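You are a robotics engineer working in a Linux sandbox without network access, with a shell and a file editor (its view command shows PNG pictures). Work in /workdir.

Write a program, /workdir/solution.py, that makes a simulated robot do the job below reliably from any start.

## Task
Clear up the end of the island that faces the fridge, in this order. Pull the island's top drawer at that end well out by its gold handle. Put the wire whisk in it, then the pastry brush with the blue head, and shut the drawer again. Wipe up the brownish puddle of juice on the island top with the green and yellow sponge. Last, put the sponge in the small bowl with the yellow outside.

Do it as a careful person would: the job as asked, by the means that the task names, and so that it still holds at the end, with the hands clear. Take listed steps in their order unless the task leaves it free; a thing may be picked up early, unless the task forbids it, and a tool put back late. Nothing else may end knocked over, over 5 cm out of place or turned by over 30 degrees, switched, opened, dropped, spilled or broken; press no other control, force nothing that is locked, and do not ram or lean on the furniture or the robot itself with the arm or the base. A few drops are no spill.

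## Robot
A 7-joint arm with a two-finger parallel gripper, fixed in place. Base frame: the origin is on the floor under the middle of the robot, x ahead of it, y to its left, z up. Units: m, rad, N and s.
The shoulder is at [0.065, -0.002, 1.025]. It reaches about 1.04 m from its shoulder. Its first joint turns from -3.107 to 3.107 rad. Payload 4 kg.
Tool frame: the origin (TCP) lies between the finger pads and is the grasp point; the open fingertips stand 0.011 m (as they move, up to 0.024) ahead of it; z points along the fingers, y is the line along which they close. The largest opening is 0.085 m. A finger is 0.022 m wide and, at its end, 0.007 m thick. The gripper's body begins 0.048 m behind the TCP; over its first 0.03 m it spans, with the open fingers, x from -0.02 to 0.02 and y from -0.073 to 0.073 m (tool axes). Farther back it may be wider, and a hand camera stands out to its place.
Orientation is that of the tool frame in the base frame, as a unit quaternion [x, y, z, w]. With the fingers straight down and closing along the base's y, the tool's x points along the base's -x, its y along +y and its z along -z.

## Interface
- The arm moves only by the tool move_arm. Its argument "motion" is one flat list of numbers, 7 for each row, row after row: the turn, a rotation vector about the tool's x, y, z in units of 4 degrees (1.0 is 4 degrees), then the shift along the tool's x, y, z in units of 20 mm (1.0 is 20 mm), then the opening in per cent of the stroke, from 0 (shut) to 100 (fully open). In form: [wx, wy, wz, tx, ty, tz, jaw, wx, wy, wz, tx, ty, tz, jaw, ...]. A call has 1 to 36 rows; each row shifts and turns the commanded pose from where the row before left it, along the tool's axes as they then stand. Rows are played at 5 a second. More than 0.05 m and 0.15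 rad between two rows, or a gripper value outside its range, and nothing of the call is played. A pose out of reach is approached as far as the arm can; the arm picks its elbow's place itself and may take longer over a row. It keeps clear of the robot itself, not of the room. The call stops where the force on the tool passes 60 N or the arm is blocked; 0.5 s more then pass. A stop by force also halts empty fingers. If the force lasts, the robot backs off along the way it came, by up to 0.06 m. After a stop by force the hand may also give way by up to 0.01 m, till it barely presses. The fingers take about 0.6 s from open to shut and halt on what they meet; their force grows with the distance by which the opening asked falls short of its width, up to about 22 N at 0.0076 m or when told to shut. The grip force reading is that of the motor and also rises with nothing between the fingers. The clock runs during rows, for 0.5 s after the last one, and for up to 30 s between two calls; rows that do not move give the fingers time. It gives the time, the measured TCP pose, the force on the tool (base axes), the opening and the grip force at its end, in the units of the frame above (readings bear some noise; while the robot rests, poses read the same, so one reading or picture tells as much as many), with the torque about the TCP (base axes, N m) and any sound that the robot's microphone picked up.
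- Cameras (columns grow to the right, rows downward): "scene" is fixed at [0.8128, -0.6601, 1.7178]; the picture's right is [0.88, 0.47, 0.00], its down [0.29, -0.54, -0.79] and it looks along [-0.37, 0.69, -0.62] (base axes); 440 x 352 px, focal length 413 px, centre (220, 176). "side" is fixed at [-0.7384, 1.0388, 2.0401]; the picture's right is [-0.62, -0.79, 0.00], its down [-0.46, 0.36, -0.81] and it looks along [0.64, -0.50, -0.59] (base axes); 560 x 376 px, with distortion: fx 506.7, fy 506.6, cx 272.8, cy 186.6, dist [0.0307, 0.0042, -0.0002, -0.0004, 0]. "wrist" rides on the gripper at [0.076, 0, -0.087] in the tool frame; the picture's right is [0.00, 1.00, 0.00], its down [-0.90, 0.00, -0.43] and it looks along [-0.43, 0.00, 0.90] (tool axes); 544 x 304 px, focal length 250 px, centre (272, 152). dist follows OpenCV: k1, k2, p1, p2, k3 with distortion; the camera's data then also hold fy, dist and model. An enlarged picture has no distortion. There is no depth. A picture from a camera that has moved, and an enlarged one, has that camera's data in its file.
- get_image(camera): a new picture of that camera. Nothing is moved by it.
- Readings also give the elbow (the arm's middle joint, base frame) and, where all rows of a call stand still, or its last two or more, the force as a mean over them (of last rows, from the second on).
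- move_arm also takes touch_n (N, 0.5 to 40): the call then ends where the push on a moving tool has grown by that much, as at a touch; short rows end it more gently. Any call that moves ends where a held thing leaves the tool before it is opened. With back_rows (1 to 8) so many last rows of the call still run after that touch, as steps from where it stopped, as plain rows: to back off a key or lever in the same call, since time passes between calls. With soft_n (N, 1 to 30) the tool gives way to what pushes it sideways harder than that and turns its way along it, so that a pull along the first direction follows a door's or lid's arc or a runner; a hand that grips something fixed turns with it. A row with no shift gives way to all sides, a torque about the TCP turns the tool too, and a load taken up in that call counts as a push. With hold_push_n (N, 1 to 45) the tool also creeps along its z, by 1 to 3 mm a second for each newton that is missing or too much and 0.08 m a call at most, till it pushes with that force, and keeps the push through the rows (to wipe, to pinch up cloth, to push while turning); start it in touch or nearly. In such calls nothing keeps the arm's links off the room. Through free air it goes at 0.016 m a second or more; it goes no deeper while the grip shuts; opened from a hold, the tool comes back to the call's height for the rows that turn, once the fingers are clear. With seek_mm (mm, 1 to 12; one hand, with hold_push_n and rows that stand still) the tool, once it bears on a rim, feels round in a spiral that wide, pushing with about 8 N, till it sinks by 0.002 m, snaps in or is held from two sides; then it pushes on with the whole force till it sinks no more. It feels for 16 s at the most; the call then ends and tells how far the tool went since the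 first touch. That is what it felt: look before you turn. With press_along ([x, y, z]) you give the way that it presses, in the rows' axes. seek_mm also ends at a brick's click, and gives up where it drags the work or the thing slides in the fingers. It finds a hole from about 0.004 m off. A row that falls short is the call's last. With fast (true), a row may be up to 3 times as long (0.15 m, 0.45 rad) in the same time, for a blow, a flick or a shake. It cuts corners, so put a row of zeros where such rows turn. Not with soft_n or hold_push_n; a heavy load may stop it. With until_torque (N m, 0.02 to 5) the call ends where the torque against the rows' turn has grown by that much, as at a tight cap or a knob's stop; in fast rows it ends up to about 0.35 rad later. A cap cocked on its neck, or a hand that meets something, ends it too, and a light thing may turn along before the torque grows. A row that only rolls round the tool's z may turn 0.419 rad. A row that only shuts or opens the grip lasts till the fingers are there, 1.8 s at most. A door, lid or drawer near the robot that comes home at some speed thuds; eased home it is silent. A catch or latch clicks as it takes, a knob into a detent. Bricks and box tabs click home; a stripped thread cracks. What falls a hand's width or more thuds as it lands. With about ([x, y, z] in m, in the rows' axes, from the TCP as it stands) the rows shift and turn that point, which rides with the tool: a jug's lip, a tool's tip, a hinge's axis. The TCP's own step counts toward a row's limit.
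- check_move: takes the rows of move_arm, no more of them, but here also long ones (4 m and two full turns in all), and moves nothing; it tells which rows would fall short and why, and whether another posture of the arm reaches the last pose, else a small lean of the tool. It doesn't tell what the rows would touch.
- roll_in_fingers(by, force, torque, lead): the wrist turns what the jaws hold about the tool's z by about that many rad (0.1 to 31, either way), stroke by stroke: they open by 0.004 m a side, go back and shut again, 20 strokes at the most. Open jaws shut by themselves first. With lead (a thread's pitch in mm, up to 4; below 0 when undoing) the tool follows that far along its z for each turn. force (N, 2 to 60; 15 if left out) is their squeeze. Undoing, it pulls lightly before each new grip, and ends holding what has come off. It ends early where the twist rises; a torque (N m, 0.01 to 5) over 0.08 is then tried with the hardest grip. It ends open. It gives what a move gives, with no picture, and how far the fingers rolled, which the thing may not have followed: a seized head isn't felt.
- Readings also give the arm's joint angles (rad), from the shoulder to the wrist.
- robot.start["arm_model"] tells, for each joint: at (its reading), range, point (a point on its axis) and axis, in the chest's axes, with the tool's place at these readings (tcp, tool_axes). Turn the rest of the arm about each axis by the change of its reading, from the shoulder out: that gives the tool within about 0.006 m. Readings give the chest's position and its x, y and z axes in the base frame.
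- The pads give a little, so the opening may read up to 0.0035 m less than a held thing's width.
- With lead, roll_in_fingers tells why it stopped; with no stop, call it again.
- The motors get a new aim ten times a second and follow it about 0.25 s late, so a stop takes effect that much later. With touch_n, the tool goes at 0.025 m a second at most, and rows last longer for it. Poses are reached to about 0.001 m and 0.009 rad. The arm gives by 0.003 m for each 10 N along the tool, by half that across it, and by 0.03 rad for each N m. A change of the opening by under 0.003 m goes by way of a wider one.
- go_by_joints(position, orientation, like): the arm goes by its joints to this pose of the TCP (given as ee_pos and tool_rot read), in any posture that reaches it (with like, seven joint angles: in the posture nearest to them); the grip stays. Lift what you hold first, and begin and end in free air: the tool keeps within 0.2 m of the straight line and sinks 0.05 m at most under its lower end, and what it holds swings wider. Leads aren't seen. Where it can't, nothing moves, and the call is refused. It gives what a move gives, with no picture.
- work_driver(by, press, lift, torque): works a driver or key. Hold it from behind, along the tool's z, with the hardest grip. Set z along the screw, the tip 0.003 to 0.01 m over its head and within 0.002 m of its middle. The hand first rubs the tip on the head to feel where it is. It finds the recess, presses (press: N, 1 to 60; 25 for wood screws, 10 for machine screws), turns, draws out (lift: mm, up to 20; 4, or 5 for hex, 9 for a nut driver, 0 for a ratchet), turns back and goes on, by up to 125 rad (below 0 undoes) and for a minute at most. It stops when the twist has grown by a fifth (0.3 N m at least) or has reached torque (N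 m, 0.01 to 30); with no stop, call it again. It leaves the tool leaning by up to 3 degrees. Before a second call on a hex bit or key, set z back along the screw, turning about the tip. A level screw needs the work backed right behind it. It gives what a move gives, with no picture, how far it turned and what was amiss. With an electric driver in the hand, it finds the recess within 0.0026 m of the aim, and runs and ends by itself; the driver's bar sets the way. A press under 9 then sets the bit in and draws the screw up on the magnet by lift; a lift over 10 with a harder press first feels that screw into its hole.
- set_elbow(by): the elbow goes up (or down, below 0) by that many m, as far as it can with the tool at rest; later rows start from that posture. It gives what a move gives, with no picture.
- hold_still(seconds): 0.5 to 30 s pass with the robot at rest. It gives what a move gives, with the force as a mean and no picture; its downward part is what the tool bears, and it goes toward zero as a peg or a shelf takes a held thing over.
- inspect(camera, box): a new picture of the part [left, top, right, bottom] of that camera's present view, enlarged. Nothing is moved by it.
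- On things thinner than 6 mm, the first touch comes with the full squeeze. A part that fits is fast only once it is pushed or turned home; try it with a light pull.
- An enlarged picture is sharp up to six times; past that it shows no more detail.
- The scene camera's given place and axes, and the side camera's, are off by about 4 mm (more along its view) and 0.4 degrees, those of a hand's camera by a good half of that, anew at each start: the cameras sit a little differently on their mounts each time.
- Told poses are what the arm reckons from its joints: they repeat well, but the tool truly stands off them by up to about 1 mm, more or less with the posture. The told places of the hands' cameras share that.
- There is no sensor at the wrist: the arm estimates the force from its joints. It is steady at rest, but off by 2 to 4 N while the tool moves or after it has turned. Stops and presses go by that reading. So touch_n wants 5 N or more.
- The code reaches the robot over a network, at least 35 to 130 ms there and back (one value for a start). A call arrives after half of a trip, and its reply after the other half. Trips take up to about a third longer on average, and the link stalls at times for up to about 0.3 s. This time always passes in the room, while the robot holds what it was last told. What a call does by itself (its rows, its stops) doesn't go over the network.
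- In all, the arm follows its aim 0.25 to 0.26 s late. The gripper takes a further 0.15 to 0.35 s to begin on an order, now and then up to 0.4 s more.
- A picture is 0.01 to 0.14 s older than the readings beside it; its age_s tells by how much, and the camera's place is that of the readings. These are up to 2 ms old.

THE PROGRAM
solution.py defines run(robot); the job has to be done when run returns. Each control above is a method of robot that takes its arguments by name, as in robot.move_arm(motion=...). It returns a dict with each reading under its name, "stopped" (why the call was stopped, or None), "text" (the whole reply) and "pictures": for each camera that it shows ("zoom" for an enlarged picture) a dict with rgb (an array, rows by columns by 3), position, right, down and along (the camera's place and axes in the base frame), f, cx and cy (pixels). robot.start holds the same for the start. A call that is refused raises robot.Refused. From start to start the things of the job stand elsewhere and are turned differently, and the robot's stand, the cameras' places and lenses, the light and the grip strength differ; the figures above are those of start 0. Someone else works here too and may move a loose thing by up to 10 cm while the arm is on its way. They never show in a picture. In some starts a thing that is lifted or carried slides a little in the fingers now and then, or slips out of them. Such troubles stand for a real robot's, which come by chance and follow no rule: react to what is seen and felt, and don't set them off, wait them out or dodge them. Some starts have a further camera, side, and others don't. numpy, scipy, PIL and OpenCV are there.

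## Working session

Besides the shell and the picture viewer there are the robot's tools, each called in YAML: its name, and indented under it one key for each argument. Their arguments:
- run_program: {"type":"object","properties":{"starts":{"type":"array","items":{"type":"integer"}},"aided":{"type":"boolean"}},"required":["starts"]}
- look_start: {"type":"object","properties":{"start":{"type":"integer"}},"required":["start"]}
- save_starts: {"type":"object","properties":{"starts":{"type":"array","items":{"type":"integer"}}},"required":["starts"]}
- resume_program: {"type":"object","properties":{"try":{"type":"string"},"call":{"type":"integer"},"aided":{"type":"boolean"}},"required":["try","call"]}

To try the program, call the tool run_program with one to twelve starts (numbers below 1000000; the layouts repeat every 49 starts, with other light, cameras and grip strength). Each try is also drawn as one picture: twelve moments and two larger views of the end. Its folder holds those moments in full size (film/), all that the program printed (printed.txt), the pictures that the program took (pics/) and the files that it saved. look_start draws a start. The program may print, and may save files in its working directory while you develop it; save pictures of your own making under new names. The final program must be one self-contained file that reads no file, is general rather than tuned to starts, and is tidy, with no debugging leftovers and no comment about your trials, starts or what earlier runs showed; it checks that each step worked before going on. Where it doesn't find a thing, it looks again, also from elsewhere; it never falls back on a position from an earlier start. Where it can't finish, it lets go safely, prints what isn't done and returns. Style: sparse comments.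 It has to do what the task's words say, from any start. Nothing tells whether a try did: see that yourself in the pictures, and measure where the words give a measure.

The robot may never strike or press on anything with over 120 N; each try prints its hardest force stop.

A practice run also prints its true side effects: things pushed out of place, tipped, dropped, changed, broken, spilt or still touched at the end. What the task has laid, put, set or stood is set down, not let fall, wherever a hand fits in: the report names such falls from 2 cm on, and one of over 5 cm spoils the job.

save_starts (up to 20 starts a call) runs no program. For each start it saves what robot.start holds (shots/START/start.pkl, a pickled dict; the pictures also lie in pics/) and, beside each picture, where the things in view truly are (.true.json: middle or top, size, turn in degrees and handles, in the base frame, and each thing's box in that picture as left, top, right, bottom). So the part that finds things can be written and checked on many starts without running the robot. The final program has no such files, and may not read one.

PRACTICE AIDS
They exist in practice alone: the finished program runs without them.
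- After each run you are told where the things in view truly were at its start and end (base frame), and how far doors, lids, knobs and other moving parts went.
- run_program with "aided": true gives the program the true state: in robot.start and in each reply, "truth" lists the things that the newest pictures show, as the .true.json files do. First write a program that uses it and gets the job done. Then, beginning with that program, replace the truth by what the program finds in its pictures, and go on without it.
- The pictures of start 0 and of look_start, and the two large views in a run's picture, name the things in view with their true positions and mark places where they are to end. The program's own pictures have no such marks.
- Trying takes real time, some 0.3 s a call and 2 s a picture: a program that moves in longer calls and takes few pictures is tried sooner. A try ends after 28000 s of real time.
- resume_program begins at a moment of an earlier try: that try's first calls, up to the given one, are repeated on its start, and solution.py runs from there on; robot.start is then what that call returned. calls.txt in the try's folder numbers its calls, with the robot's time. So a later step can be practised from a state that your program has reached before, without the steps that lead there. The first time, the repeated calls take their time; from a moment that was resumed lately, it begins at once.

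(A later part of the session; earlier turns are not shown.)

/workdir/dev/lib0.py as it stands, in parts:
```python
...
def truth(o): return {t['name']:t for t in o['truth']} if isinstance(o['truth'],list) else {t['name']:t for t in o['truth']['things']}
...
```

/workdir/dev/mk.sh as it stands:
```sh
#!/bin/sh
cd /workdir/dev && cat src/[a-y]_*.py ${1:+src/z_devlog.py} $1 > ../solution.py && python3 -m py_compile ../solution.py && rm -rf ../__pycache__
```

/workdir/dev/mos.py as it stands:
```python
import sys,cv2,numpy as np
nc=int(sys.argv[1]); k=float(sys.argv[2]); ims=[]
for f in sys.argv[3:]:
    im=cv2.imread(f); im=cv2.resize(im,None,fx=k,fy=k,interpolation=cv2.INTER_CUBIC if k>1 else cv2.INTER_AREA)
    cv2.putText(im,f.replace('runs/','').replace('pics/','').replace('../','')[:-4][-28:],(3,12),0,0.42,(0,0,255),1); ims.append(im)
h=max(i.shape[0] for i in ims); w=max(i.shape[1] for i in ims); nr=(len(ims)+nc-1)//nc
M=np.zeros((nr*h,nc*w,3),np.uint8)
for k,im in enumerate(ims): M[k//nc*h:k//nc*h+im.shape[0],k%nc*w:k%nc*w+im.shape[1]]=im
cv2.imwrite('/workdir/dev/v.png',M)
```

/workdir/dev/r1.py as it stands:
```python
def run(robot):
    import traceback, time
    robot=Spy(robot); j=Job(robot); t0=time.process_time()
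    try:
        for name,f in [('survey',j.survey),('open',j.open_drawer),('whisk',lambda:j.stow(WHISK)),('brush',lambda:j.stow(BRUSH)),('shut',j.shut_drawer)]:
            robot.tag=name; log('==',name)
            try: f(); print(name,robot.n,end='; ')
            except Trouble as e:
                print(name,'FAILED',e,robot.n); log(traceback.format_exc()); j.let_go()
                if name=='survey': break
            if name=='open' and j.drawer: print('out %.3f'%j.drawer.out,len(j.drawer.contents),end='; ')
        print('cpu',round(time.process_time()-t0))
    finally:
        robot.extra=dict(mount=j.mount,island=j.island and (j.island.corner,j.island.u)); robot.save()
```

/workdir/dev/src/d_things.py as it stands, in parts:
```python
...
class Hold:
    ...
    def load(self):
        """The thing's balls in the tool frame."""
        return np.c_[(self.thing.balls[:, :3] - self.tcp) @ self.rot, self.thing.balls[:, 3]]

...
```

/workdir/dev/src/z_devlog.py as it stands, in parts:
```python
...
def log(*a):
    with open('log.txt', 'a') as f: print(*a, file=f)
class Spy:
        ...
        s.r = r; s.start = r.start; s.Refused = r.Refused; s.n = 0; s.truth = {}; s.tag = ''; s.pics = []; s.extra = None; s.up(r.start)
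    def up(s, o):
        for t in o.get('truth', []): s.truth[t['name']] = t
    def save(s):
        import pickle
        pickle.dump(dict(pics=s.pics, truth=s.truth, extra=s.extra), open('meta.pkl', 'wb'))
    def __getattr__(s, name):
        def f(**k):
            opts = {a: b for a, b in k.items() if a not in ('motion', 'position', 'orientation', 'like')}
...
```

View /workdir/runs/012_start5/film.png

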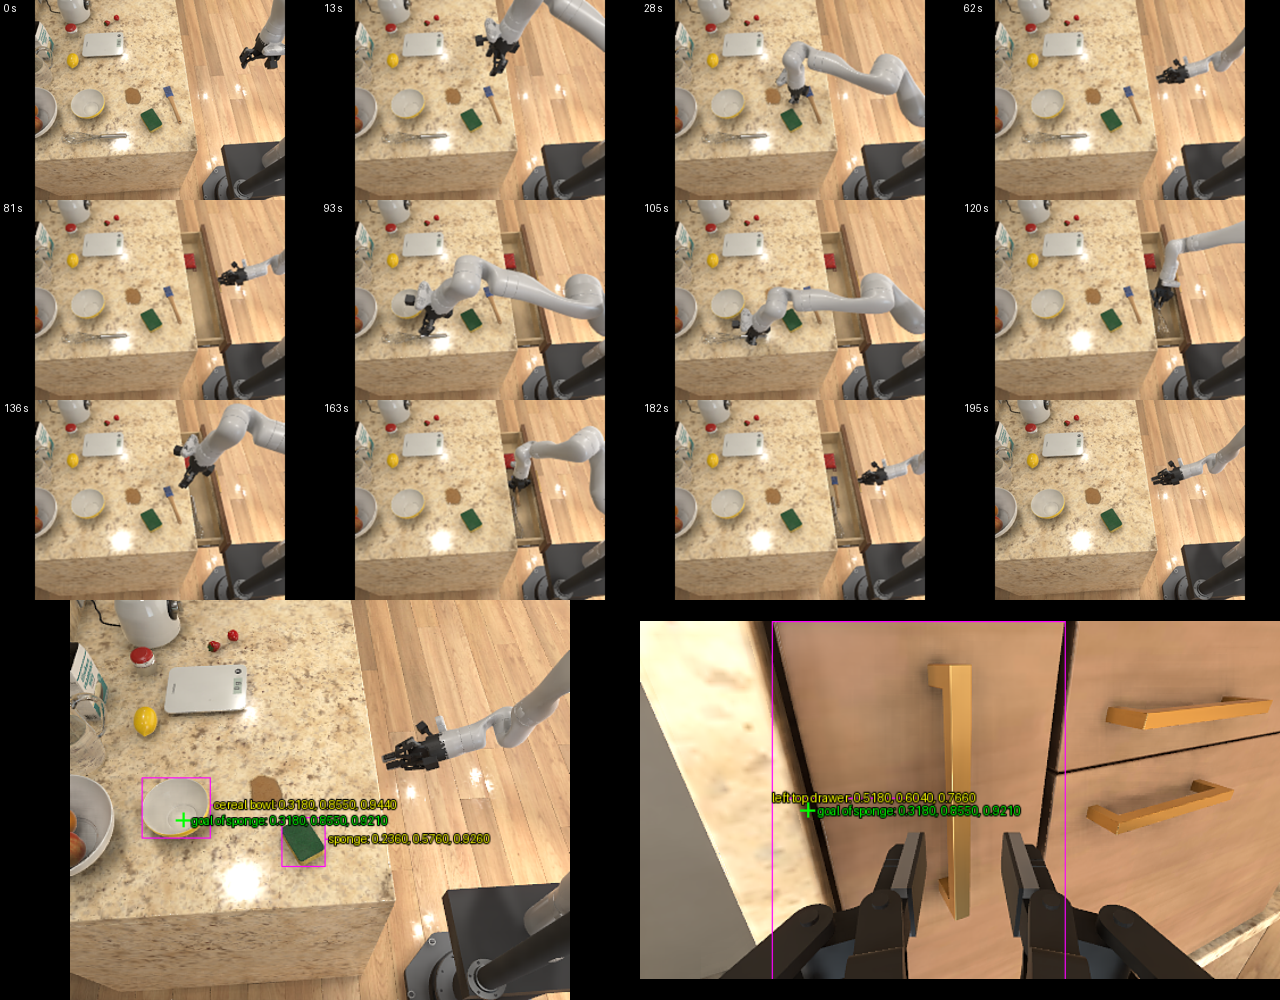

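```bash
cd /workdir; sed -n '/== whisk/,$p' runs/012_start9/log.txt | sed 's/ q \[[^]]*\]//' | cut -c1-210
```

```text
== whisk
#36 91.6 move 12  [0.5328, 0.3699, 1.0931] F [1.0, -1.1, 0.0] w 0.0851 0.0  
#37 93.1 go_b 0  [0.5342, 0.3696, 1.0934] F [0.8, 0.2, -1.0] w 0.0851 0.2 dq 0.01 
#38 96.3 move 13  [0.2393, 0.6235, 1.1488] F [1.1, -1.2, -1.5] w 0.0851 0.0  
#39 97.7 go_b 0  [0.24, 0.6244, 1.1476] F [-0.1, -1.6, -1.7] w 0.0851 0.0 dq 0.01 
#40 get_image {'camera': 'wrist'}
#41 103.2 move 6  [0.2691, 0.6618, 1.0166] F [-0.4, 0.2, -0.8] w 0.0464 0.1  
#42 get_image {'camera': 'wrist'}
#43 104.4 move 2  [0.2696, 0.6627, 0.9771] F [-0.2, -0.5, -1.0] w 0.0464 0.0  
#44 106.8 move 9 {'touch_n': 8} [0.2695, 0.6629, 0.9358] F [1.4, 0.5, 1.6] w 0.0464 0.0  
#45 108.5 move 2  [0.2697, 0.6628, 0.9363] F [1.5, 0.1, 3.0] w 0.0199 37.6  mean force: [1.5, 0.5, 1.92]
#46 110.1 move 5  [0.268, 0.6622, 1.0014] F [1.0, 1.2, -2.7] w 0.0199 37.8  
#47 115.3 move 23  [0.4699, 0.1699, 0.9812] F [1.6, 2.3, -2.7] w 0.0199 37.9  
#48 123.1 move 36 {'touch_n': 7} [0.4699, 0.2132, 0.8072] F [-1.2, -0.4, 0.9] w 0.0199 38.3  
#49 125.7 move 9 {'touch_n': 7} [0.4701, 0.2223, 0.7708] F [1.3, 1.0, 0.5] w 0.0199 38.0  stopped in row 9: the force on the tool changed by as much as was asked; the commanded pose now lies on the row's line, 
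#50 126.9 move 2  [0.47, 0.2223, 0.7712] F [0.4, 0.9, 1.0] w 0.0296 0.2  mean force: [0.67, 1.11, 0.57]
#51 129.7 move 11  [0.4704, 0.1702, 0.9836] F [-0.1, -0.6, -2.4] w 0.0296 0.1  
#52 132.0 move 8  [0.475, 0.1082, 1.0] F [-0.2, 0.0, -1.0] w 0.0851 0.0  
#53 133.7 go_b 0  [0.4751, 0.1088, 1.0002] F [-0.8, -2.0, 0.0] w 0.0851 0.1 dq 0.01 
#54 135.9 move 8  [0.5072, 0.0437, 1.0815] F [-1.6, -0.9, -0.5] w 0.0851 0.1  
#55 137.7 go_b 0  [0.5072, 0.0456, 1.0814] F [-1.1, -1.7, 0.8] w 0.0851 0.0 dq 0.02 
#56 get_image {'camera': 'wrist'}
== brush
#57 140.7 move 4  [0.4663, 0.1507, 1.1157] F [-2.7, -2.1, 0.8] w 0.0851 0.1  
#58 142.1 go_b 0  [0.4659, 0.1512, 1.1152] F [-0.9, -1.9, 0.3] w 0.0851 0.1 dq 0.07 
#59 143.5 move 4  [0.4095, 0.2303, 1.163] F [-0.3, -1.6, -0.3] w 0.0851 0.0  
#60 145.1 go_b 0  [0.4099, 0.2301, 1.1631] F [-0.8, -1.5, 1.5] w 0.0851 0.0 dq 0.01 
#61 146.5 move 4  [0.3522, 0.2894, 1.2056] F [-2.3, -1.5, 0.4] w 0.0851 0.0  
#62 148.3 go_b 0  [0.3516, 0.2874, 1.2063] F [-2.2, -0.7, 0.2] w 0.0851 0.1 dq 0.11 
#63 149.7 move 4  [0.2928, 0.3329, 1.1618] F [0.0, -1.6, 2.8] w 0.0851 0.1  
#64 151.1 go_b 0  [0.2928, 0.333, 1.1625] F [-0.1, -2.6, 1.1] w 0.0851 0.0 dq 0.11 
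#65 get_image {'camera': 'wrist'}
#66 155.3 move 4  [0.3386, 0.3387, 1.1874] F [-0.6, -2.1, 1.6] w 0.046 0.0  
#67 157.4 go_b 0  [0.3382, 0.3388, 1.1873] F [-0.6, -2.5, 1.6] w 0.046 0.0 dq 0.42 
#68 159.0 move 5  [0.3904, 0.3358, 1.2054] F [-2.1, -2.9, 1.1] w 0.046 0.0  
#69 162.2 go_b 0  [0.3905, 0.3365, 1.2055] F [-0.6, -1.7, 0.4] w 0.046 0.0 dq 0.07 
#70 164.5 move 8  [0.3162, 0.3688, 1.0148] F [0.1, -2.4, 2.5] w 0.046 0.1  
#71 165.9 go_b 0  [0.3162, 0.3687, 1.0148] F [0.1, -1.4, 1.6] w 0.046 0.1 dq 0.01 
#72 get_image {'camera': 'wrist'}
#73 167.2 move 2  [0.3169, 0.3693, 0.9752] F [-1.5, -1.9, 1.6] w 0.046 0.0  
#74 169.6 move 9 {'touch_n': 8} [0.3171, 0.3691, 0.9342] F [1.0, 0.6, 1.1] w 0.046 0.1  
#75 171.5 move 2  [0.3171, 0.3695, 0.9343] F [2.2, 0.7, 0.9] w 0.0177 37.6  mean force: [1.88, 0.44, 0.86]
#76 172.9 move 4  [0.3157, 0.3691, 0.9805] F [1.0, 1.2, -1.7] w 0.0177 37.9  
#77 177.3 move 19  [0.5878, 0.1979, 0.9793] F [0.8, 0.7, -0.3] w 0.0177 37.6  
#78 185.2 move 36 {'touch_n': 7} [0.5881, 0.1983, 0.7999] F [0.7, -1.2, 0.6] w 0.0177 37.6  
#79 187.5 move 8 {'touch_n': 7} [0.5883, 0.1988, 0.7685] F [-1.2, 0.3, -0.9] w 0.0177 38.0  stopped in row 8: the force on the tool changed by as much as was asked; the commanded pose now lies on the row's line
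#80 188.9 move 2  [0.5882, 0.1989, 0.7684] F [-0.3, 0.1, -0.6] w 0.03 0.0  mean force: [-1.0, 0.02, -0.47]
#81 191.7 move 11  [0.5863, 0.1975, 0.9802] F [-1.6, 0.6, -1.8] w 0.03 0.1  
#82 195.7 move 16  [0.508, 0.1305, 1.087] F [-0.3, 2.1, -2.5] w 0.0847 0.1  
#83 get_image {'camera': 'wrist'}
== shut
#84 199.3 move 12  [0.5606, 0.0387, 0.964] F [0.0, 1.1, -2.1] w 0.034 0.1  
#85 200.8 go_b 0  [0.5611, 0.0385, 0.965] F [0.3, 0.4, -2.8] w 0.034 0.1 dq 0.00 
#86 204.2 move 14  [0.6206, -0.2146, 0.9626] F [-1.0, 0.1, -1.1] w 0.034 0.0  
#87 205.7 go_b 0  [0.621, -0.2137, 0.9631] F [-0.4, -1.1, -2.0] w 0.034 0.1 dq 0.02 
#88 207.9 move 8  [0.5907, -0.2075, 0.8254] F [1.1, -0.5, -1.1] w 0.034 0.1  
#89 209.0 move 2  [0.606, -0.1689, 0.8089] F [0.1, -0.5, -1.9] w 0.034 0.1  
#90 211.2 move 8 {'touch_n': 8} [0.6184, -0.1384, 0.7949] F [-0.6, -1.7, 0.5] w 0.034 0.0  
#91 212.6 move 2  [0.6184, -0.137, 0.7983] F [-2.3, 2.6, 5.0] w 0.0137 37.8  mean force: [-1.58, 1.33, 3.51]
#92 220.4 move 36 {'touch_n': 18} [0.618, 0.0401, 0.7978] F [0.1, -3.9, 7.9] w 0.0137 37.9  
#93 228.5 move 36 {'touch_n': 18} [0.6179, 0.2212, 0.7979] F [3.9, -1.0, 8.5] w 0.0137 37.7  
#94 230.1 move 5 {'touch_n': 18} [0.6179, 0.2486, 0.7976] F [2.9, 2.4, 11.3] w 0.0137 37.9  
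#95 233.6 move 18 {'touch_n': 7} [0.6177, 0.2627, 0.7978] F [-0.4, -0.2, 0.2] w 0.0137 37.6  heard: click | stopped in row 15: the force on the tool changed by as much as was asked; the commanded pose now lies 
#96 235.2 move 2  [0.6177, 0.2627, 0.7978] F [-0.7, -0.5, 0.1] w 0.034 0.1  mean force: [-0.43, -0.34, -0.06]
#97 236.2 move 2  [0.6003, 0.2204, 0.8166] F [0.8, 2.8, -1.3] w 0.034 0.1  
```

```bash
cd /workdir && cat > dev/tr.py <<'EOF'
import pickle,sys,numpy as np
for d in sys.argv[1:]:
    m=pickle.load(open(d+'/meta.pkl','rb')); last={}; o=[]
    for tag,n,c,p,T in m['pics']:
        for t in T or []:
            if 'drawer' in t['name']: continue
            x=np.array(t['centre'])
            if t['name'] in last and np.abs(x-last[t['name']][0]).max()>.004: o.append(f"{t['name'][-6:]} #{last[t['name']][1]}-{n}({tag}) d={np.round((x-last[t['name']][0])*1000).astype(int)} z={x[2]}")
            last[t['name']]=x,n
    print(d.split('start')[1],'; '.join(o))
EOF
python3 dev/tr.py runs/012_*; ls runs/012_start9/pics | grep png | tail -n 7 | tr '\n' ' '; python3 dev/mos.py 2 1 $(ls runs/012_start9/pics/*_wrist.png | tail -n 6)
```

```text
5 whisk #42-54(whisk) d=[ 145 -481 -168] z=0.769;  brush #60-72(brush) d=[ 171 -158 -168] z=0.748
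9 whisk #42-56(whisk) d=[ 145 -495 -168] z=0.769;  brush #72-83(brush) d=[ 333 -169 -159] z=0.757
046_wrist.png 052_wrist.png 055_wrist.png 073_wrist.png 083_wrist.png 092_wrist.png 105_wrist.png 
```

View /workdir/dev/v.png

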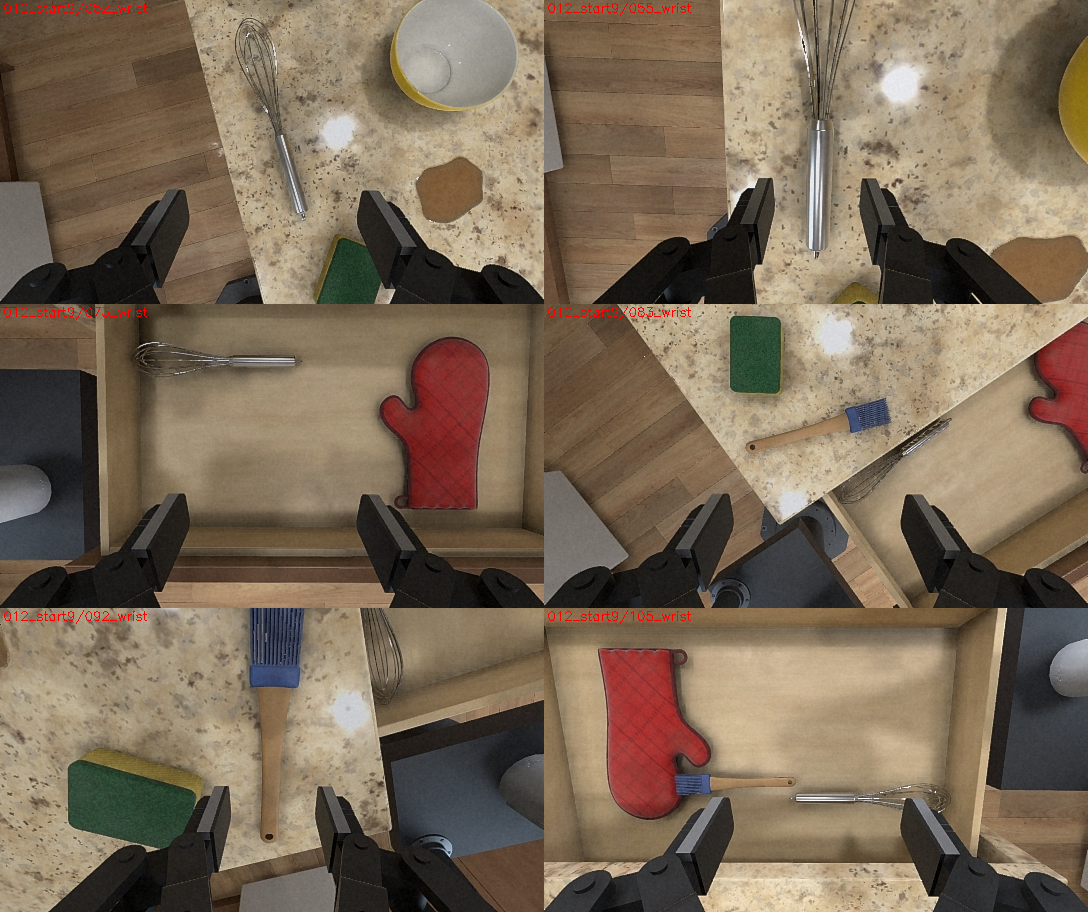

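```bash
cd /workdir/dev && python3 - <<'EOF'
s=open('src/z_devlog.py').read()
s=s.replace("""    def up(s, o):
        for t in o.get('truth', []): s.truth[t['name']] = t
""","""    def up(s, o):
        if 'ee_pos' in o: s.p = np.array(o['ee_pos']); s.R = Rotation.from_quat(o['tool_rot']).as_matrix()
        for t in o.get('truth', []):
            old = s.truth.get(t['name']); s.truth[t['name']] = t; c = np.array(t['centre'])
            if old and 'drawer' not in t['name'] and np.abs(c - old['centre']).max() > .002:
                log('   MOVED', s.n, t['name'], c, 'by', np.round((c - old['centre']) * 1000), 'in tool', np.round((c - s.p) @ s.R * 1000), t.get('yaw'))
""")
open('src/z_devlog.py','w').write(s)
s=open('r1.py').read()
s=s.replace("t0=time.process_time()\n","""t0=time.process_time()
    carry=j.carry
    def c(*a,**k):
        try: carry(*a,**k)
        finally: robot.get_image(camera='wrist')
    j.carry=c
""",1)
open('r1.py','w').write(s)
EOF
./mk.sh r1.py
```

```text
(no output)
```

run_program:
  starts: [9,4,7,8,11,12,14,15]
  aided: true

```text
start 9: the program crashed; ended at 74 s after 28 calls; force stops 0; side effects: linen drawer is still touched; sponge was laid on the spill, not wiped over it; picture: runs/013_start9/film.png
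truly, at the start (base frame, m): left top drawer middle [0.618, 0.504, 0.766], slid to 0.0 (shut 0.0, open 0.46); whisk middle [0.27, 0.72, 0.937], turned 90.0 degrees; pastry brush middle [0.319, 0.368, 0.916], turned -20.0 degrees; sponge middle [0.307, 0.492, 0.926]; cereal bowl middle [0.502, 0.732, 0.944], turned 149.0 degrees
truly, at the end (base frame, m): left top drawer middle [0.618, 0.144, 0.766], slid to 0.3596 (shut 0.0, open 0.46); whisk middle [0.27, 0.72, 0.937], turned 90.0 degrees; linen drawer top [0.618, 0.197, 0.742], turned 0.0 degrees; pastry brush middle [0.319, 0.368, 0.916], turned -20.0 degrees; sponge middle [0.307, 0.492, 0.926]; cereal bowl middle [0.502, 0.732, 0.944], turned 149.0 degrees; oven glove middle [0.788, 0.159, 0.756], turned 90.0 degrees
truly, parts that move: left top drawer slides from 0 (shut) to 460 (open) mm: 0 at the start, 0 to 359.6 on the way, 359.6 at the end; kitchen scale tare button slides from 0 (shut) to 2 (open) mm: -0 at the start, -0 to -0 on the way, -0 at the end; left pantry door turns from 0 (shut) to 95 (open) degrees: 0 at the start, 0 to 0 on the way, 0 at the end; right pantry door turns from 0 (shut) to 105 (open) degrees: 0 at the start, 0 to 0 on the way, 0 at the end
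survey 16; Traceback (most recent call last):
  File "<frozen runpy>", line 203, in _run_module_as_main
  File "<frozen runpy>", line 88, in _run_code
  File "solution.py", line 1327, in run
    try: f(); print(name,robot.n,end='; ')
         ~^^
  File "solution.py", line 1150, in open_drawer
    self.work_drawer([min(stop, 0.4)] + [out for out in (0.35, 0.3, 0.25) if out < stop - 0.02], stop)
    ~~~~~~~~~~~~~~~~^^^^^^^^^^^^^^^^^^^^^^^^^^^^^^^^^^^^^^^^^^^^^^^^^^^^^^^^^^^^^^^^^^^^^^^^^^^^^^^^^^
  File "solution.py", line 1132, in work_drawer
    if self.slide_drawer(goals, stop):
       ~~~~~~~~~~~~~~~~~^^^^^^^^^^^^^
  File "solution.py", line 1121, in slide_drawer
    if way * (out - start) > 0 and not arm.move(grip + v * (start - out), rot, step=step, touch_n=force):
                                       ~~~~~~~~^^^^^^^^^^^^^^^^^^^^^^^^^^^^^^^^^^^^^^^^^^^^^^^^^^^^^^^^^
  File "solution.py", line 227, in move
    return self.follow([(p, self.rot if rot is None else rot)], **options)
           ~~~~~~~~~~~^^^^^^^^^^^^^^^^^^^^^^^^^^^^^^^^^^^^^^^^^^^^^^^^^^^^
  File "solution.py", line 223, in follow
    return all(self.note(self.robot.move_arm(motion=rows[k:k + 36].ravel().tolist(), **options))
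               for k in range(0, len(rows), 36))
  File "solution.py", line 223, in <genexpr>
    return all(self.note(self.robot.move_arm(motion=rows[k:k + 36].ravel().tolist(), **options))
                         ~~~~~~~~~~~~~~~~~~~^^^^^^^^^^^^^^^^^^^^^^^^^^^^^^^^^^^^^^^^^^^^^^^^^^^
  File "solution.py", line 1305, in f
    s.n += 1; s.up(o)
              ~~~~^^^
  File "solution.py", line 1293, in up
    old = s.truth.get(t['name']); s.truth[t['name']] = t; c = np.array(t['centre'])
                                                                       ~^^^^^^^^^^
KeyError: 'centre'

start 4: the program crashed; ended at 112 s after 48 calls; force stops 0; side effects: whisk is still touched; sponge was laid on the spill, not wiped over it; picture: runs/013_start4/film.png
truly, at the start (base frame, m): left top drawer middle [0.722, 0.061, 0.766], slid to 0.0 (shut 0.0, open 0.46); whisk middle [0.629, 0.46, 0.937], turned 45.0 degrees; pastry brush middle [0.498, 0.089, 0.916], turned 109.0 degrees; sponge middle [0.409, 0.246, 0.926]; cereal bowl middle [0.842, 0.284, 0.944], turned -121.0 degrees
truly, at the end (base frame, m): left top drawer middle [0.583, -0.078, 0.766], slid to 0.1968 (shut 0.0, open 0.46); whisk middle [0.345, -0.031, 0.983], turned 134.0 degrees; linen drawer top [0.621, -0.04, 0.742], turned -45.0 degrees; pastry brush middle [0.498, 0.089, 0.916], turned 109.0 degrees; sponge middle [0.409, 0.246, 0.926]; cereal bowl middle [0.842, 0.284, 0.944], turned -121.0 degrees; oven glove middle [0.715, -0.188, 0.756], turned 45.0 degrees
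truly, parts that move: left top drawer slides from 0 (shut) to 460 (open) mm: 0 at the start, 0 to 197 on the way, 196.8 at the end; kitchen scale tare button slides from 0 (shut) to 2 (open) mm: -0 at the start, -0 to -0 on the way, -0 at the end; right pantry door turns from 0 (shut) to 105 (open) degrees: 0 at the start, 0 to 0 on the way, 0 at the end; left pantry door turns from 0 (shut) to 95 (open) degrees: 0 at the start, 0 to 0 on the way, 0 at the end
survey 16; open 34; out 0.197 1; Traceback (most recent call last):
  File "<frozen runpy>", line 203, in _run_module_as_main
  File "<frozen runpy>", line 88, in _run_code
  File "solution.py", line 1327, in run
    try: f(); print(name,robot.n,end='; ')
         ~^^
  File "solution.py", line 1325, in <lambda>
    for name,f in [('survey',j.survey),('open',j.open_drawer),('whisk',lambda:j.stow(WHISK)),('brush',lambda:j.stow(BRUSH)),('shut',j.shut_drawer)]:
                                                                              ~~~~~~^^^^^^^
  File "solution.py", line 1277, in stow
    self.persist(lambda: self.lay_in_drawer(thing))
    ~~~~~~~~~~~~^^^^^^^^^^^^^^^^^^^^^^^^^^^^^^^^^^^
  File "solution.py", line 1221, in persist
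    return action()
  File "solution.py", line 1277, in <lambda>
    self.persist(lambda: self.lay_in_drawer(thing))
                         ~~~~~~~~~~~~~~~~~~^^^^^^^
  File "solution.py", line 1261, in lay_in_drawer
    self.carry([(p + UP * rise, r) for p, r in way[1:] + [(over, rot)]] + [(over, rot)])
    ~~~~~~~~~~^^^^^^^^^^^^^^^^^^^^^^^^^^^^^^^^^^^^^^^^^^^^^^^^^^^^^^^^^^^^^^^^^^^^^^^^^^
  File "solution.py", line 1322, in c
    finally: robot.get_image(camera='wrist')
             ~~~~~~~~~~~~~~~^^^^^^^^^^^^^^^^
  File "solution.py", line 1305, in f
    s.n += 1; s.up(o)
              ~~~~^^^
  File "solution.py", line 1293, in up
    old = s.truth.get(t['name']); s.truth[t['name']] = t; c = np.array(t['centre'])
                                                                       ~^^^^^^^^^^
KeyError: 'centre'

start 7: the program ran to its end; ended at 248 s after 115 calls; force stops 0; side effects: sponge was laid on the spill, not wiped over it; picture: runs/013_start7/film.png
truly, at the start (base frame, m): left top drawer middle [0.518, 0.604, 0.766], slid to 0.0 (shut 0.0, open 0.46); whisk middle [0.17, 0.82, 0.937], turned 90.0 degrees; pastry brush middle [0.172, 0.464, 0.916], turned -27.0 degrees; sponge middle [0.276, 0.6, 0.926]; cereal bowl middle [0.312, 0.86, 0.944], turned 97.0 degrees
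truly, at the end (base frame, m): left top drawer middle [0.518, 0.604, 0.766], slid to 0.0 (shut 0.0, open 0.46); whisk middle [0.316, 0.52, 0.769], turned 180.0 degrees; pastry brush middle [0.495, 0.492, 0.748], turned 1.0 degrees; sponge middle [0.276, 0.6, 0.926]; cereal bowl middle [0.312, 0.86, 0.944], turned 97.0 degrees
truly, parts that move: left top drawer slides from 0 (shut) to 460 (open) mm: 0 at the start, 0 to 182.5 on the way, 0 at the end; kitchen scale tare button slides from 0 (shut) to 2 (open) mm: -0 at the start, -0 to -0 on the way, -0 at the end; right pantry door turns from 0 (shut) to 105 (open) degrees: 0 at the start, 0 to 0 on the way, 0 at the end; left pantry door turns from 0 (shut) to 95 (open) degrees: 0 at the start, 0 to 0 on the way, 0 at the end
survey 14; open 44; out 0.182 1; whisk 68; brush 106; shut 115; cpu 27

start 8: the program crashed; ended at 77 s after 31 calls; force stops 0; side effects: linen drawer is still touched; sponge was laid on the spill, not wiped over it; picture: runs/013_start8/film.png
truly, at the start (base frame, m): left top drawer middle [0.568, 0.554, 0.766], slid to 0.0 (shut 0.0, open 0.46); whisk middle [0.22, 0.77, 0.937], turned 90.0 degrees; pastry brush middle [0.323, 0.444, 0.916], turned 2.0 degrees; sponge middle [0.216, 0.553, 0.926]; cereal bowl middle [0.448, 0.812, 0.944], turned -86.0 degrees
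truly, at the end (base frame, m): left top drawer middle [0.568, 0.199, 0.766], slid to 0.3547 (shut 0.0, open 0.46); whisk middle [0.22, 0.77, 0.937], turned 90.0 degrees; linen drawer top [0.568, 0.252, 0.742], turned 0.0 degrees; pastry brush middle [0.323, 0.444, 0.916], turned 2.0 degrees; sponge middle [0.216, 0.553, 0.926]; cereal bowl middle [0.448, 0.812, 0.944], turned -86.0 degrees; oven glove middle [0.738, 0.214, 0.756], turned 90.0 degrees
truly, parts that move: left top drawer slides from 0 (shut) to 460 (open) mm: 0 at the start, 0 to 354.7 on the way, 354.7 at the end; kitchen scale tare button slides from 0 (shut) to 2 (open) mm: -0 at the start, -0 to -0 on the way, -0 at the end; right pantry door turns from 0 (shut) to 105 (open) degrees: 0 at the start, 0 to 0 on the way, 0 at the end; left pantry door turns from 0 (shut) to 95 (open) degrees: 0 at the start, 0 to 0 on the way, 0 at the end
survey 15; Traceback (most recent call last):
  File "<frozen runpy>", line 203, in _run_module_as_main
  File "<frozen runpy>", line 88, in _run_code
  File "solution.py", line 1327, in run
    try: f(); print(name,robot.n,end='; ')
         ~^^
  File "solution.py", line 1150, in open_drawer
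    self.work_drawer([min(stop, 0.4)] + [out for out in (0.35, 0.3, 0.25) if out < stop - 0.02], stop)
    ~~~~~~~~~~~~~~~~^^^^^^^^^^^^^^^^^^^^^^^^^^^^^^^^^^^^^^^^^^^^^^^^^^^^^^^^^^^^^^^^^^^^^^^^^^^^^^^^^^
  File "solution.py", line 1132, in work_drawer
    if self.slide_drawer(goals, stop):
       ~~~~~~~~~~~~~~~~~^^^^^^^^^^^^^
  File "solution.py", line 1121, in slide_drawer
    if way * (out - start) > 0 and not arm.move(grip + v * (start - out), rot, step=step, touch_n=force):
                                       ~~~~~~~~^^^^^^^^^^^^^^^^^^^^^^^^^^^^^^^^^^^^^^^^^^^^^^^^^^^^^^^^^
  File "solution.py", line 227, in move
    return self.follow([(p, self.rot if rot is None else rot)], **options)
           ~~~~~~~~~~~^^^^^^^^^^^^^^^^^^^^^^^^^^^^^^^^^^^^^^^^^^^^^^^^^^^^
  File "solution.py", line 223, in follow
    return all(self.note(self.robot.move_arm(motion=rows[k:k + 36].ravel().tolist(), **options))
               for k in range(0, len(rows), 36))
  File "solution.py", line 223, in <genexpr>
    return all(self.note(self.robot.move_arm(motion=rows[k:k + 36].ravel().tolist(), **options))
                         ~~~~~~~~~~~~~~~~~~~^^^^^^^^^^^^^^^^^^^^^^^^^^^^^^^^^^^^^^^^^^^^^^^^^^^
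  File "solution.py", line 1305, in f
    s.n += 1; s.up(o)
              ~~~~^^^
  File "solution.py", line 1293, in up
    old = s.truth.get(t['name']); s.truth[t['name']] = t; c = np.array(t['centre'])
                                                                       ~^^^^^^^^^^
KeyError: 'centre'

start 11: the program crashed; ended at 81 s after 32 calls; force stops 0; side effects: linen drawer is still touched; sponge was laid on the spill, not wiped over it; picture: runs/013_start11/film.png
truly, at the start (base frame, m): left top drawer middle [0.793, -0.151, 0.766], slid to 0.0 (shut 0.0, open 0.46); whisk middle [0.622, 0.21, 0.937], turned 41.0 degrees; pastry brush middle [0.595, -0.059, 0.916], turned 141.0 degrees; sponge middle [0.535, -0.148, 0.926]; cereal bowl middle [0.832, 0.142, 0.944], turned -68.0 degrees
truly, at the end (base frame, m): left top drawer middle [0.542, -0.402, 0.766], slid to 0.3553 (shut 0.0, open 0.46); whisk middle [0.622, 0.21, 0.937], turned 41.0 degrees; linen drawer top [0.579, -0.364, 0.742], turned -45.0 degrees; pastry brush middle [0.595, -0.059, 0.916], turned 141.0 degrees; sponge middle [0.535, -0.148, 0.926]; cereal bowl middle [0.832, 0.142, 0.944], turned -68.0 degrees; oven glove middle [0.673, -0.512, 0.756], turned 45.0 degrees
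truly, parts that move: left top drawer slides from 0 (shut) to 460 (open) mm: 0 at the start, 0 to 355.3 on the way, 355.3 at the end; kitchen scale tare button slides from 0 (shut) to 2 (open) mm: -0 at the start, -0 to -0 on the way, -0 at the end; left pantry door turns from 0 (shut) to 95 (open) degrees: 0 at the start, 0 to 0 on the way, 0 at the end; right pantry door turns from 0 (shut) to 105 (open) degrees: 0 at the start, 0 to 0 on the way, 0 at the end
survey 19; Traceback (most recent call last):
  File "<frozen runpy>", line 203, in _run_module_as_main
  File "<frozen runpy>", line 88, in _run_code
  File "solution.py", line 1327, in run
    try: f(); print(name,robot.n,end='; ')
         ~^^
  File "solution.py", line 1150, in open_drawer
    self.work_drawer([min(stop, 0.4)] + [out for out in (0.35, 0.3, 0.25) if out < stop - 0.02], stop)
    ~~~~~~~~~~~~~~~~^^^^^^^^^^^^^^^^^^^^^^^^^^^^^^^^^^^^^^^^^^^^^^^^^^^^^^^^^^^^^^^^^^^^^^^^^^^^^^^^^^
  File "solution.py", line 1132, in work_drawer
    if self.slide_drawer(goals, stop):
       ~~~~~~~~~~~~~~~~~^^^^^^^^^^^^^
  File "solution.py", line 1121, in slide_drawer
    if way * (out - start) > 0 and not arm.move(grip + v * (start - out), rot, step=step, touch_n=force):
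                                       ~~~~~~~~^^^^^^^^^^^^^^^^^^^^^^^^^^^^^^^^^^^^^^^^^^^^^^^^^^^^^^^^^
  File "solution.py", line 227, in move
    return self.follow([(p, self.rot if rot is None else rot)], **options)
           ~~~~~~~~~~~^^^^^^^^^^^^^^^^^^^^^^^^^^^^^^^^^^^^^^^^^^^^^^^^^^^^
  File "solution.py", line 223, in follow
    return all(self.note(self.robot.move_arm(motion=rows[k:k + 36].ravel().tolist(), **options))
               for k in range(0, len(rows), 36))
  File "solution.py", line 223, in <genexpr>
    return all(self.note(self.robot.move_arm(motion=rows[k:k + 36].ravel().tolist(), **options))
                         ~~~~~~~~~~~~~~~~~~~^^^^^^^^^^^^^^^^^^^^^^^^^^^^^^^^^^^^^^^^^^^^^^^^^^^
  File "solution.py", line 1305, in f
    s.n += 1; s.up(o)
              ~~~~^^^
  File "solution.py", line 1293, in up
    old = s.truth.get(t['name']); s.truth[t['name']] = t; c = np.array(t['centre'])
                                                                       ~^^^^^^^^^^
KeyError: 'centre'

start 12: the program crashed; ended at 82 s after 32 calls; force stops 0; side effects: linen drawer is still touched; sponge was laid on the spill, not wiped over it; picture: runs/013_start12/film.png
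truly, at the start (base frame, m): left top drawer middle [0.618, 0.504, 0.766], slid to 0.0 (shut 0.0, open 0.46); whisk middle [0.27, 0.72, 0.937], turned 90.0 degrees; pastry brush middle [0.408, 0.36, 0.916], turned 23.0 degrees; sponge middle [0.264, 0.511, 0.926]; cereal bowl middle [0.516, 0.764, 0.944], turned 96.0 degrees
truly, at the end (base frame, m): left top drawer middle [0.618, 0.143, 0.766], slid to 0.3609 (shut 0.0, open 0.46); whisk middle [0.27, 0.72, 0.937], turned 90.0 degrees; linen drawer top [0.618, 0.196, 0.742], turned 0.0 degrees; pastry brush middle [0.408, 0.36, 0.916], turned 23.0 degrees; sponge middle [0.264, 0.511, 0.926]; cereal bowl middle [0.516, 0.764, 0.944], turned 96.0 degrees; oven glove middle [0.788, 0.158, 0.756], turned 90.0 degrees
truly, parts that move: left top drawer slides from 0 (shut) to 460 (open) mm: 0 at the start, 0 to 360.9 on the way, 360.9 at the end; left pantry door turns from 0 (shut) to 95 (open) degrees: 0 at the start, 0 to 0 on the way, 0 at the end; right pantry door turns from 0 (shut) to 105 (open) degrees: 0 at the start, 0 to 0 on the way, 0 at the end
survey 19; Traceback (most recent call last):
  File "<frozen runpy>", line 203, in _run_module_as_main
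  File "<frozen runpy>", line 88, in _run_code
  File "solution.py", line 1327, in run
    try: f(); print(name,robot.n,end='; ')
         ~^^
  File "solution.py", line 1150, in open_drawer
    self.work_drawer([min(stop, 0.4)] + [out for out in (0.35, 0.3, 0.25) if out < stop - 0.02], stop)
    ~~~~~~~~~~~~~~~~^^^^^^^^^^^^^^^^^^^^^^^^^^^^^^^^^^^^^^^^^^^^^^^^^^^^^^^^^^^^^^^^^^^^^^^^^^^^^^^^^^
  File "solution.py", line 1132, in work_drawer
    if self.slide_drawer(goals, stop):
       ~~~~~~~~~~~~~~~~~^^^^^^^^^^^^^
  File "solution.py", line 1121, in slide_drawer
    if way * (out - start) > 0 and not arm.move(grip + v * (start - out), rot, step=step, touch_n=force):
                                       ~~~~~~~~^^^^^^^^^^^^^^^^^^^^^^^^^^^^^^^^^^^^^^^^^^^^^^^^^^^^^^^^^
  File "solution.py", line 227, in move
    return self.follow([(p, self.rot if rot is None else rot)], **options)
           ~~~~~~~~~~~^^^^^^^^^^^^^^^^^^^^^^^^^^^^^^^^^^^^^^^^^^^^^^^^^^^^
  File "solution.py", line 223, in follow
    return all(self.note(self.robot.move_arm(motion=rows[k:k + 36].ravel().tolist(), **options))
               for k in range(0, len(rows), 36))
  File "solution.py", line 223, in <genexpr>
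    return all(self.note(self.robot.move_arm(motion=rows[k:k + 36].ravel().tolist(), **options))
                         ~~~~~~~~~~~~~~~~~~~^^^^^^^^^^^^^^^^^^^^^^^^^^^^^^^^^^^^^^^^^^^^^^^^^^^
  File "solution.py", line 1305, in f
    s.n += 1; s.up(o)
              ~~~~^^^
  File "solution.py", line 1293, in up
    old = s.truth.get(t['name']); s.truth[t['name']] = t; c = np.array(t['centre'])
                                                                       ~^^^^^^^^^^
KeyError: 'centre'

start 14: the program crashed; ended at 75 s after 28 calls; force stops 0; side effects: linen drawer is still touched; sponge was laid on the spill, not wiped over it; picture: runs/013_start14/film.png
truly, at the start (base frame, m): left top drawer middle [0.793, -0.08, 0.766], slid to 0.0 (shut 0.0, open 0.46); whisk middle [0.7, 0.318, 0.937], turned 45.0 degrees; pastry brush middle [0.643, -0.05, 0.916], turned 138.0 degrees; sponge middle [0.595, 0.122, 0.926]; cereal bowl middle [0.847, 0.204, 0.944], turned 76.0 degrees
truly, at the end (base frame, m): left top drawer middle [0.541, -0.332, 0.766], slid to 0.3564 (shut 0.0, open 0.46); whisk middle [0.7, 0.318, 0.937], turned 45.0 degrees; linen drawer top [0.579, -0.295, 0.742], turned -45.0 degrees; pastry brush middle [0.643, -0.05, 0.916], turned 138.0 degrees; sponge middle [0.595, 0.122, 0.926]; cereal bowl middle [0.847, 0.204, 0.944], turned 76.0 degrees; oven glove middle [0.673, -0.442, 0.756], turned 45.0 degrees
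truly, parts that move: left top drawer slides from 0 (shut) to 460 (open) mm: 0 at the start, 0 to 356.4 on the way, 356.4 at the end; kitchen scale tare button slides from 0 (shut) to 2 (open) mm: -0 at the start, -0 to -0 on the way, -0 at the end; left pantry door turns from 0 (shut) to 95 (open) degrees: 0 at the start, 0 to 0 on the way, 0 at the end; right pantry door turns from 0 (shut) to 105 (open) degrees: 0 at the start, 0 to 0 on the way, 0 at the end
survey 14; Traceback (most recent call last):
  File "<frozen runpy>", line 203, in _run_module_as_main
  File "<frozen runpy>", line 88, in _run_code
  File "solution.py", line 1327, in run
    try: f(); print(name,robot.n,end='; ')
         ~^^
  File "solution.py", line 1150, in open_drawer
    self.work_drawer([min(stop, 0.4)] + [out for out in (0.35, 0.3, 0.25) if out < stop - 0.02], stop)
    ~~~~~~~~~~~~~~~~^^^^^^^^^^^^^^^^^^^^^^^^^^^^^^^^^^^^^^^^^^^^^^^^^^^^^^^^^^^^^^^^^^^^^^^^^^^^^^^^^^
  File "solution.py", line 1132, in work_drawer
    if self.slide_drawer(goals, stop):
       ~~~~~~~~~~~~~~~~~^^^^^^^^^^^^^
  File "solution.py", line 1121, in slide_drawer
    if way * (out - start) > 0 and not arm.move(grip + v * (start - out), rot, step=step, touch_n=force):
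                                       ~~~~~~~~^^^^^^^^^^^^^^^^^^^^^^^^^^^^^^^^^^^^^^^^^^^^^^^^^^^^^^^^^
  File "solution.py", line 227, in move
    return self.follow([(p, self.rot if rot is None else rot)], **options)
           ~~~~~~~~~~~^^^^^^^^^^^^^^^^^^^^^^^^^^^^^^^^^^^^^^^^^^^^^^^^^^^^
  File "solution.py", line 223, in follow
    return all(self.note(self.robot.move_arm(motion=rows[k:k + 36].ravel().tolist(), **options))
               for k in range(0, len(rows), 36))
  File "solution.py", line 223, in <genexpr>
    return all(self.note(self.robot.move_arm(motion=rows[k:k + 36].ravel().tolist(), **options))
                         ~~~~~~~~~~~~~~~~~~~^^^^^^^^^^^^^^^^^^^^^^^^^^^^^^^^^^^^^^^^^^^^^^^^^^^
  File "solution.py", line 1305, in f
    s.n += 1; s.up(o)
              ~~~~^^^
  File "solution.py", line 1293, in up
    old = s.truth.get(t['name']); s.truth[t['name']] = t; c = np.array(t['centre'])
                                                                       ~^^^^^^^^^^
KeyError: 'centre'

start 15: the program ran to its end; ended at 208 s after 91 calls; force stops 0; side effects: sponge was laid on the spill, not wiped over it; picture: runs/013_start15/film.png
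truly, at the start (base frame, m): left top drawer middle [0.418, 0.604, 0.766], slid to 0.0 (shut 0.0, open 0.46); whisk middle [0.07, 0.82, 0.937], turned 90.0 degrees; pastry brush middle [0.309, 0.501, 0.916], turned -27.0 degrees; sponge middle [0.033, 0.529, 0.926]; cereal bowl middle [0.276, 0.841, 0.944], turned -89.0 degrees
truly, at the end (base frame, m): left top drawer middle [0.418, 0.604, 0.766], slid to 0.0 (shut 0.0, open 0.46); whisk middle [0.214, 0.511, 0.767], turned 178.0 degrees; pastry brush middle [0.393, 0.494, 0.748], turned 1.0 degrees; sponge middle [0.033, 0.529, 0.926]; cereal bowl middle [0.276, 0.841, 0.944], turned -89.0 degrees
truly, parts that move: left top drawer slides from 0 (shut) to 460 (open) mm: 0 at the start, 0 to 182.5 on the way, 0 at the end; kitchen scale tare button slides from 0 (shut) to 2 (open) mm: -0 at the start, -0 to -0 on the way, -0 at the end; right pantry door turns from 0 (shut) to 105 (open) degrees: 0 at the start, 0 to 0 on the way, 0 at the end; left pantry door turns from 0 (shut) to 95 (open) degrees: 0 at the start, 0 to 0 on the way, 0 at the end
survey 15; open 37; out 0.182 1; whisk 60; brush 80; shut 91; cpu 26
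```

```bash
cd /workdir/dev && sed -i "s/c = np.array(t\['centre'\])$/c = np.array(t.get('centre', 0))/; s/if old and 'drawer' not in t\['name'\] and/if old and 'drawer' not in t['name'] and 'glove' not in t['name'] and/" src/z_devlog.py && python3 - <<'EOF'
s=open('r1.py').read()
s=s.replace("except Trouble as e:\n                print(name,'FAILED',e,robot.n)","except Exception as e:\n                print(name,'FAILED',repr(e),robot.n)")
open('r1.py','w').write(s)
import pickle
m=pickle.load(open('/workdir/runs/013_start9/meta.pkl','rb'))
print(m['truth']['linen drawer']); print(m['truth']['left top drawer'])
EOF
./mk.sh r1.py; grep -h MOVED ../runs/013_start{7,15,4}/log.txt
```

```text
{'name': 'linen drawer', 'top': [0.618, 0.197, 0.742], 'size': [0.687, 0.442], 'yaw': 0.0}
{'name': 'left top drawer', 'centre': [0.618, 0.144, 0.766], 'handles': [[0.618, -0.09, 0.795]], 'moves': 'slides', 'axis': [0.0, -1.0, 0.0], 'now': 0.3596, 'shut_open': [0.0, 0.46]}
   MOVED 56 whisk [0.169 0.819 1.001] by [ 0. -1. 64.] in tool [54. -1. 28.] 90.0
   MOVED 58 whisk [0.315 0.279 0.983] by [ 146. -540.  -18.] in tool [53.  0. 27.] 180.0
   MOVED 60 whisk [0.316 0.322 0.813] by [   1.   43. -170.] in tool [53.  0. 27.] 180.0
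   MOVED 61 whisk [0.316 0.332 0.773] by [  0.  10. -40.] in tool [53.  0. 26.] 180.0
   MOVED 62 whisk [0.316 0.338 0.769] by [ 0.  6. -4.] in tool [50.  4. 31.] 180.0
   MOVED 73 pastry brush [0.228 0.456 0.916] by [56. -8.  0.] in tool [-53.  17.  59.] -28.0
   MOVED 74 pastry brush [0.262 0.451 0.915] by [34. -5. -1.] in tool [-85.  27.  26.] -28.0
   MOVED 94 pastry brush [0.263 0.452 0.962] by [ 1.  2. 46.] in tool [ 3.  0. 18.] -27.0
   MOVED 96 pastry brush [0.491 0.307 0.963] by [ 228. -145.    1.] in tool [ 2. -1. 18.] 0.0
   MOVED 98 pastry brush [0.495 0.307 0.787] by [   4.    0. -176.] in tool [ 6. -1. 18.] 0.0
   MOVED 99 pastry brush [0.496 0.307 0.763] by [  1.   0. -24.] in tool [ 7. -1. 18.] 0.0
   MOVED 100 pastry brush [0.495 0.31  0.748] by [ -1.   3. -15.] in tool [ 5. -3. 34.] 1.0
   MOVED 112 whisk [0.316 0.505 0.769] by [  0. 167.   0.] in tool [-204.  -37.  155.] 180.0
   MOVED 112 pastry brush [0.495 0.477 0.748] by [  0. 167.   0.] in tool [-24.  -7. 139.] 1.0
   MOVED 112 oven glove [0.688 0.604 0.756] by [  0. 167.   0.] in tool [168. -65. 253.] 90.0
   MOVED 113 whisk [0.316 0.52  0.769] by [ 0. 15.  0.] in tool [-203.  -37.  157.] 180.0
   MOVED 113 pastry brush [0.495 0.492 0.748] by [ 0. 15.  0.] in tool [-24.  -6. 139.] 1.0
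   MOVED 113 oven glove [0.688 0.619 0.756] by [ 0. 15.  0.] in tool [169. -64. 252.] 90.0
   MOVED 47 whisk [0.066 0.82  0.937] by [-4.  0.  0.] in tool [50. -3. 47.] 89.0
   MOVED 48 whisk [0.077 0.82  0.981] by [11.  0. 44.] in tool [51. -3. 48.] 89.0
   MOVED 50 whisk [0.215 0.277 0.982] by [ 138. -543.    1.] in tool [50. -3. 48.] 178.0
   MOVED 52 whisk [0.214 0.32  0.808] by [  -1.   43. -174.] in tool [50. -3. 48.] 178.0
   MOVED 53 whisk [0.214 0.331 0.767] by [  0.  11. -41.] in tool [50. -3. 49.] 178.0
   MOVED 70 pastry brush [0.308 0.497 0.961] by [-1. -3. 45.] in tool [-4. -0. 19.] -26.0
   MOVED 72 pastry brush [0.393 0.305 0.96 ] by [  85. -192.   -1.] in tool [-4. -1. 19.] 1.0
   MOVED 74 pastry brush [0.393 0.305 0.783] by [   0.    0. -177.] in tool [-4. -1. 19.] 1.0
   MOVED 75 pastry brush [0.394 0.306 0.763] by [  1.   1. -20.] in tool [-5. -1. 19.] 1.0
   MOVED 76 pastry brush [0.393 0.312 0.748] by [ -1.   6. -15.] in tool [-2.  5. 35.] 1.0
   MOVED 88 whisk [0.214 0.496 0.767] by [  0. 167.   0.] in tool [-206.  -32.  148.] 178.0
   MOVED 88 pastry brush [0.393 0.479 0.748] by [  0. 167.   0.] in tool [-27.  -8. 141.] 1.0
   MOVED 88 oven glove [0.588 0.604 0.756] by [  0. 167.   0.] in tool [168. -66. 252.] 90.0
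   MOVED 89 whisk [0.214 0.511 0.767] by [ 0. 15.  0.] in tool [-206.  -31.  148.] 178.0
   MOVED 89 pastry brush [0.393 0.494 0.748] by [ 0. 15.  0.] in tool [-27.  -7. 140.] 1.0
   MOVED 89 oven glove [0.588 0.619 0.756] by [ 0. 15.  0.] in tool [168. -65. 252.] 90.0
   MOVED 45 whisk [0.629 0.46  1.002] by [ 1. -1. 65.] in tool [54. -1. 13.] 45.0
   MOVED 47 whisk [ 0.345 -0.031  0.983] by [-284. -491.  -19.] in tool [54. -1. 13.] 134.0
```

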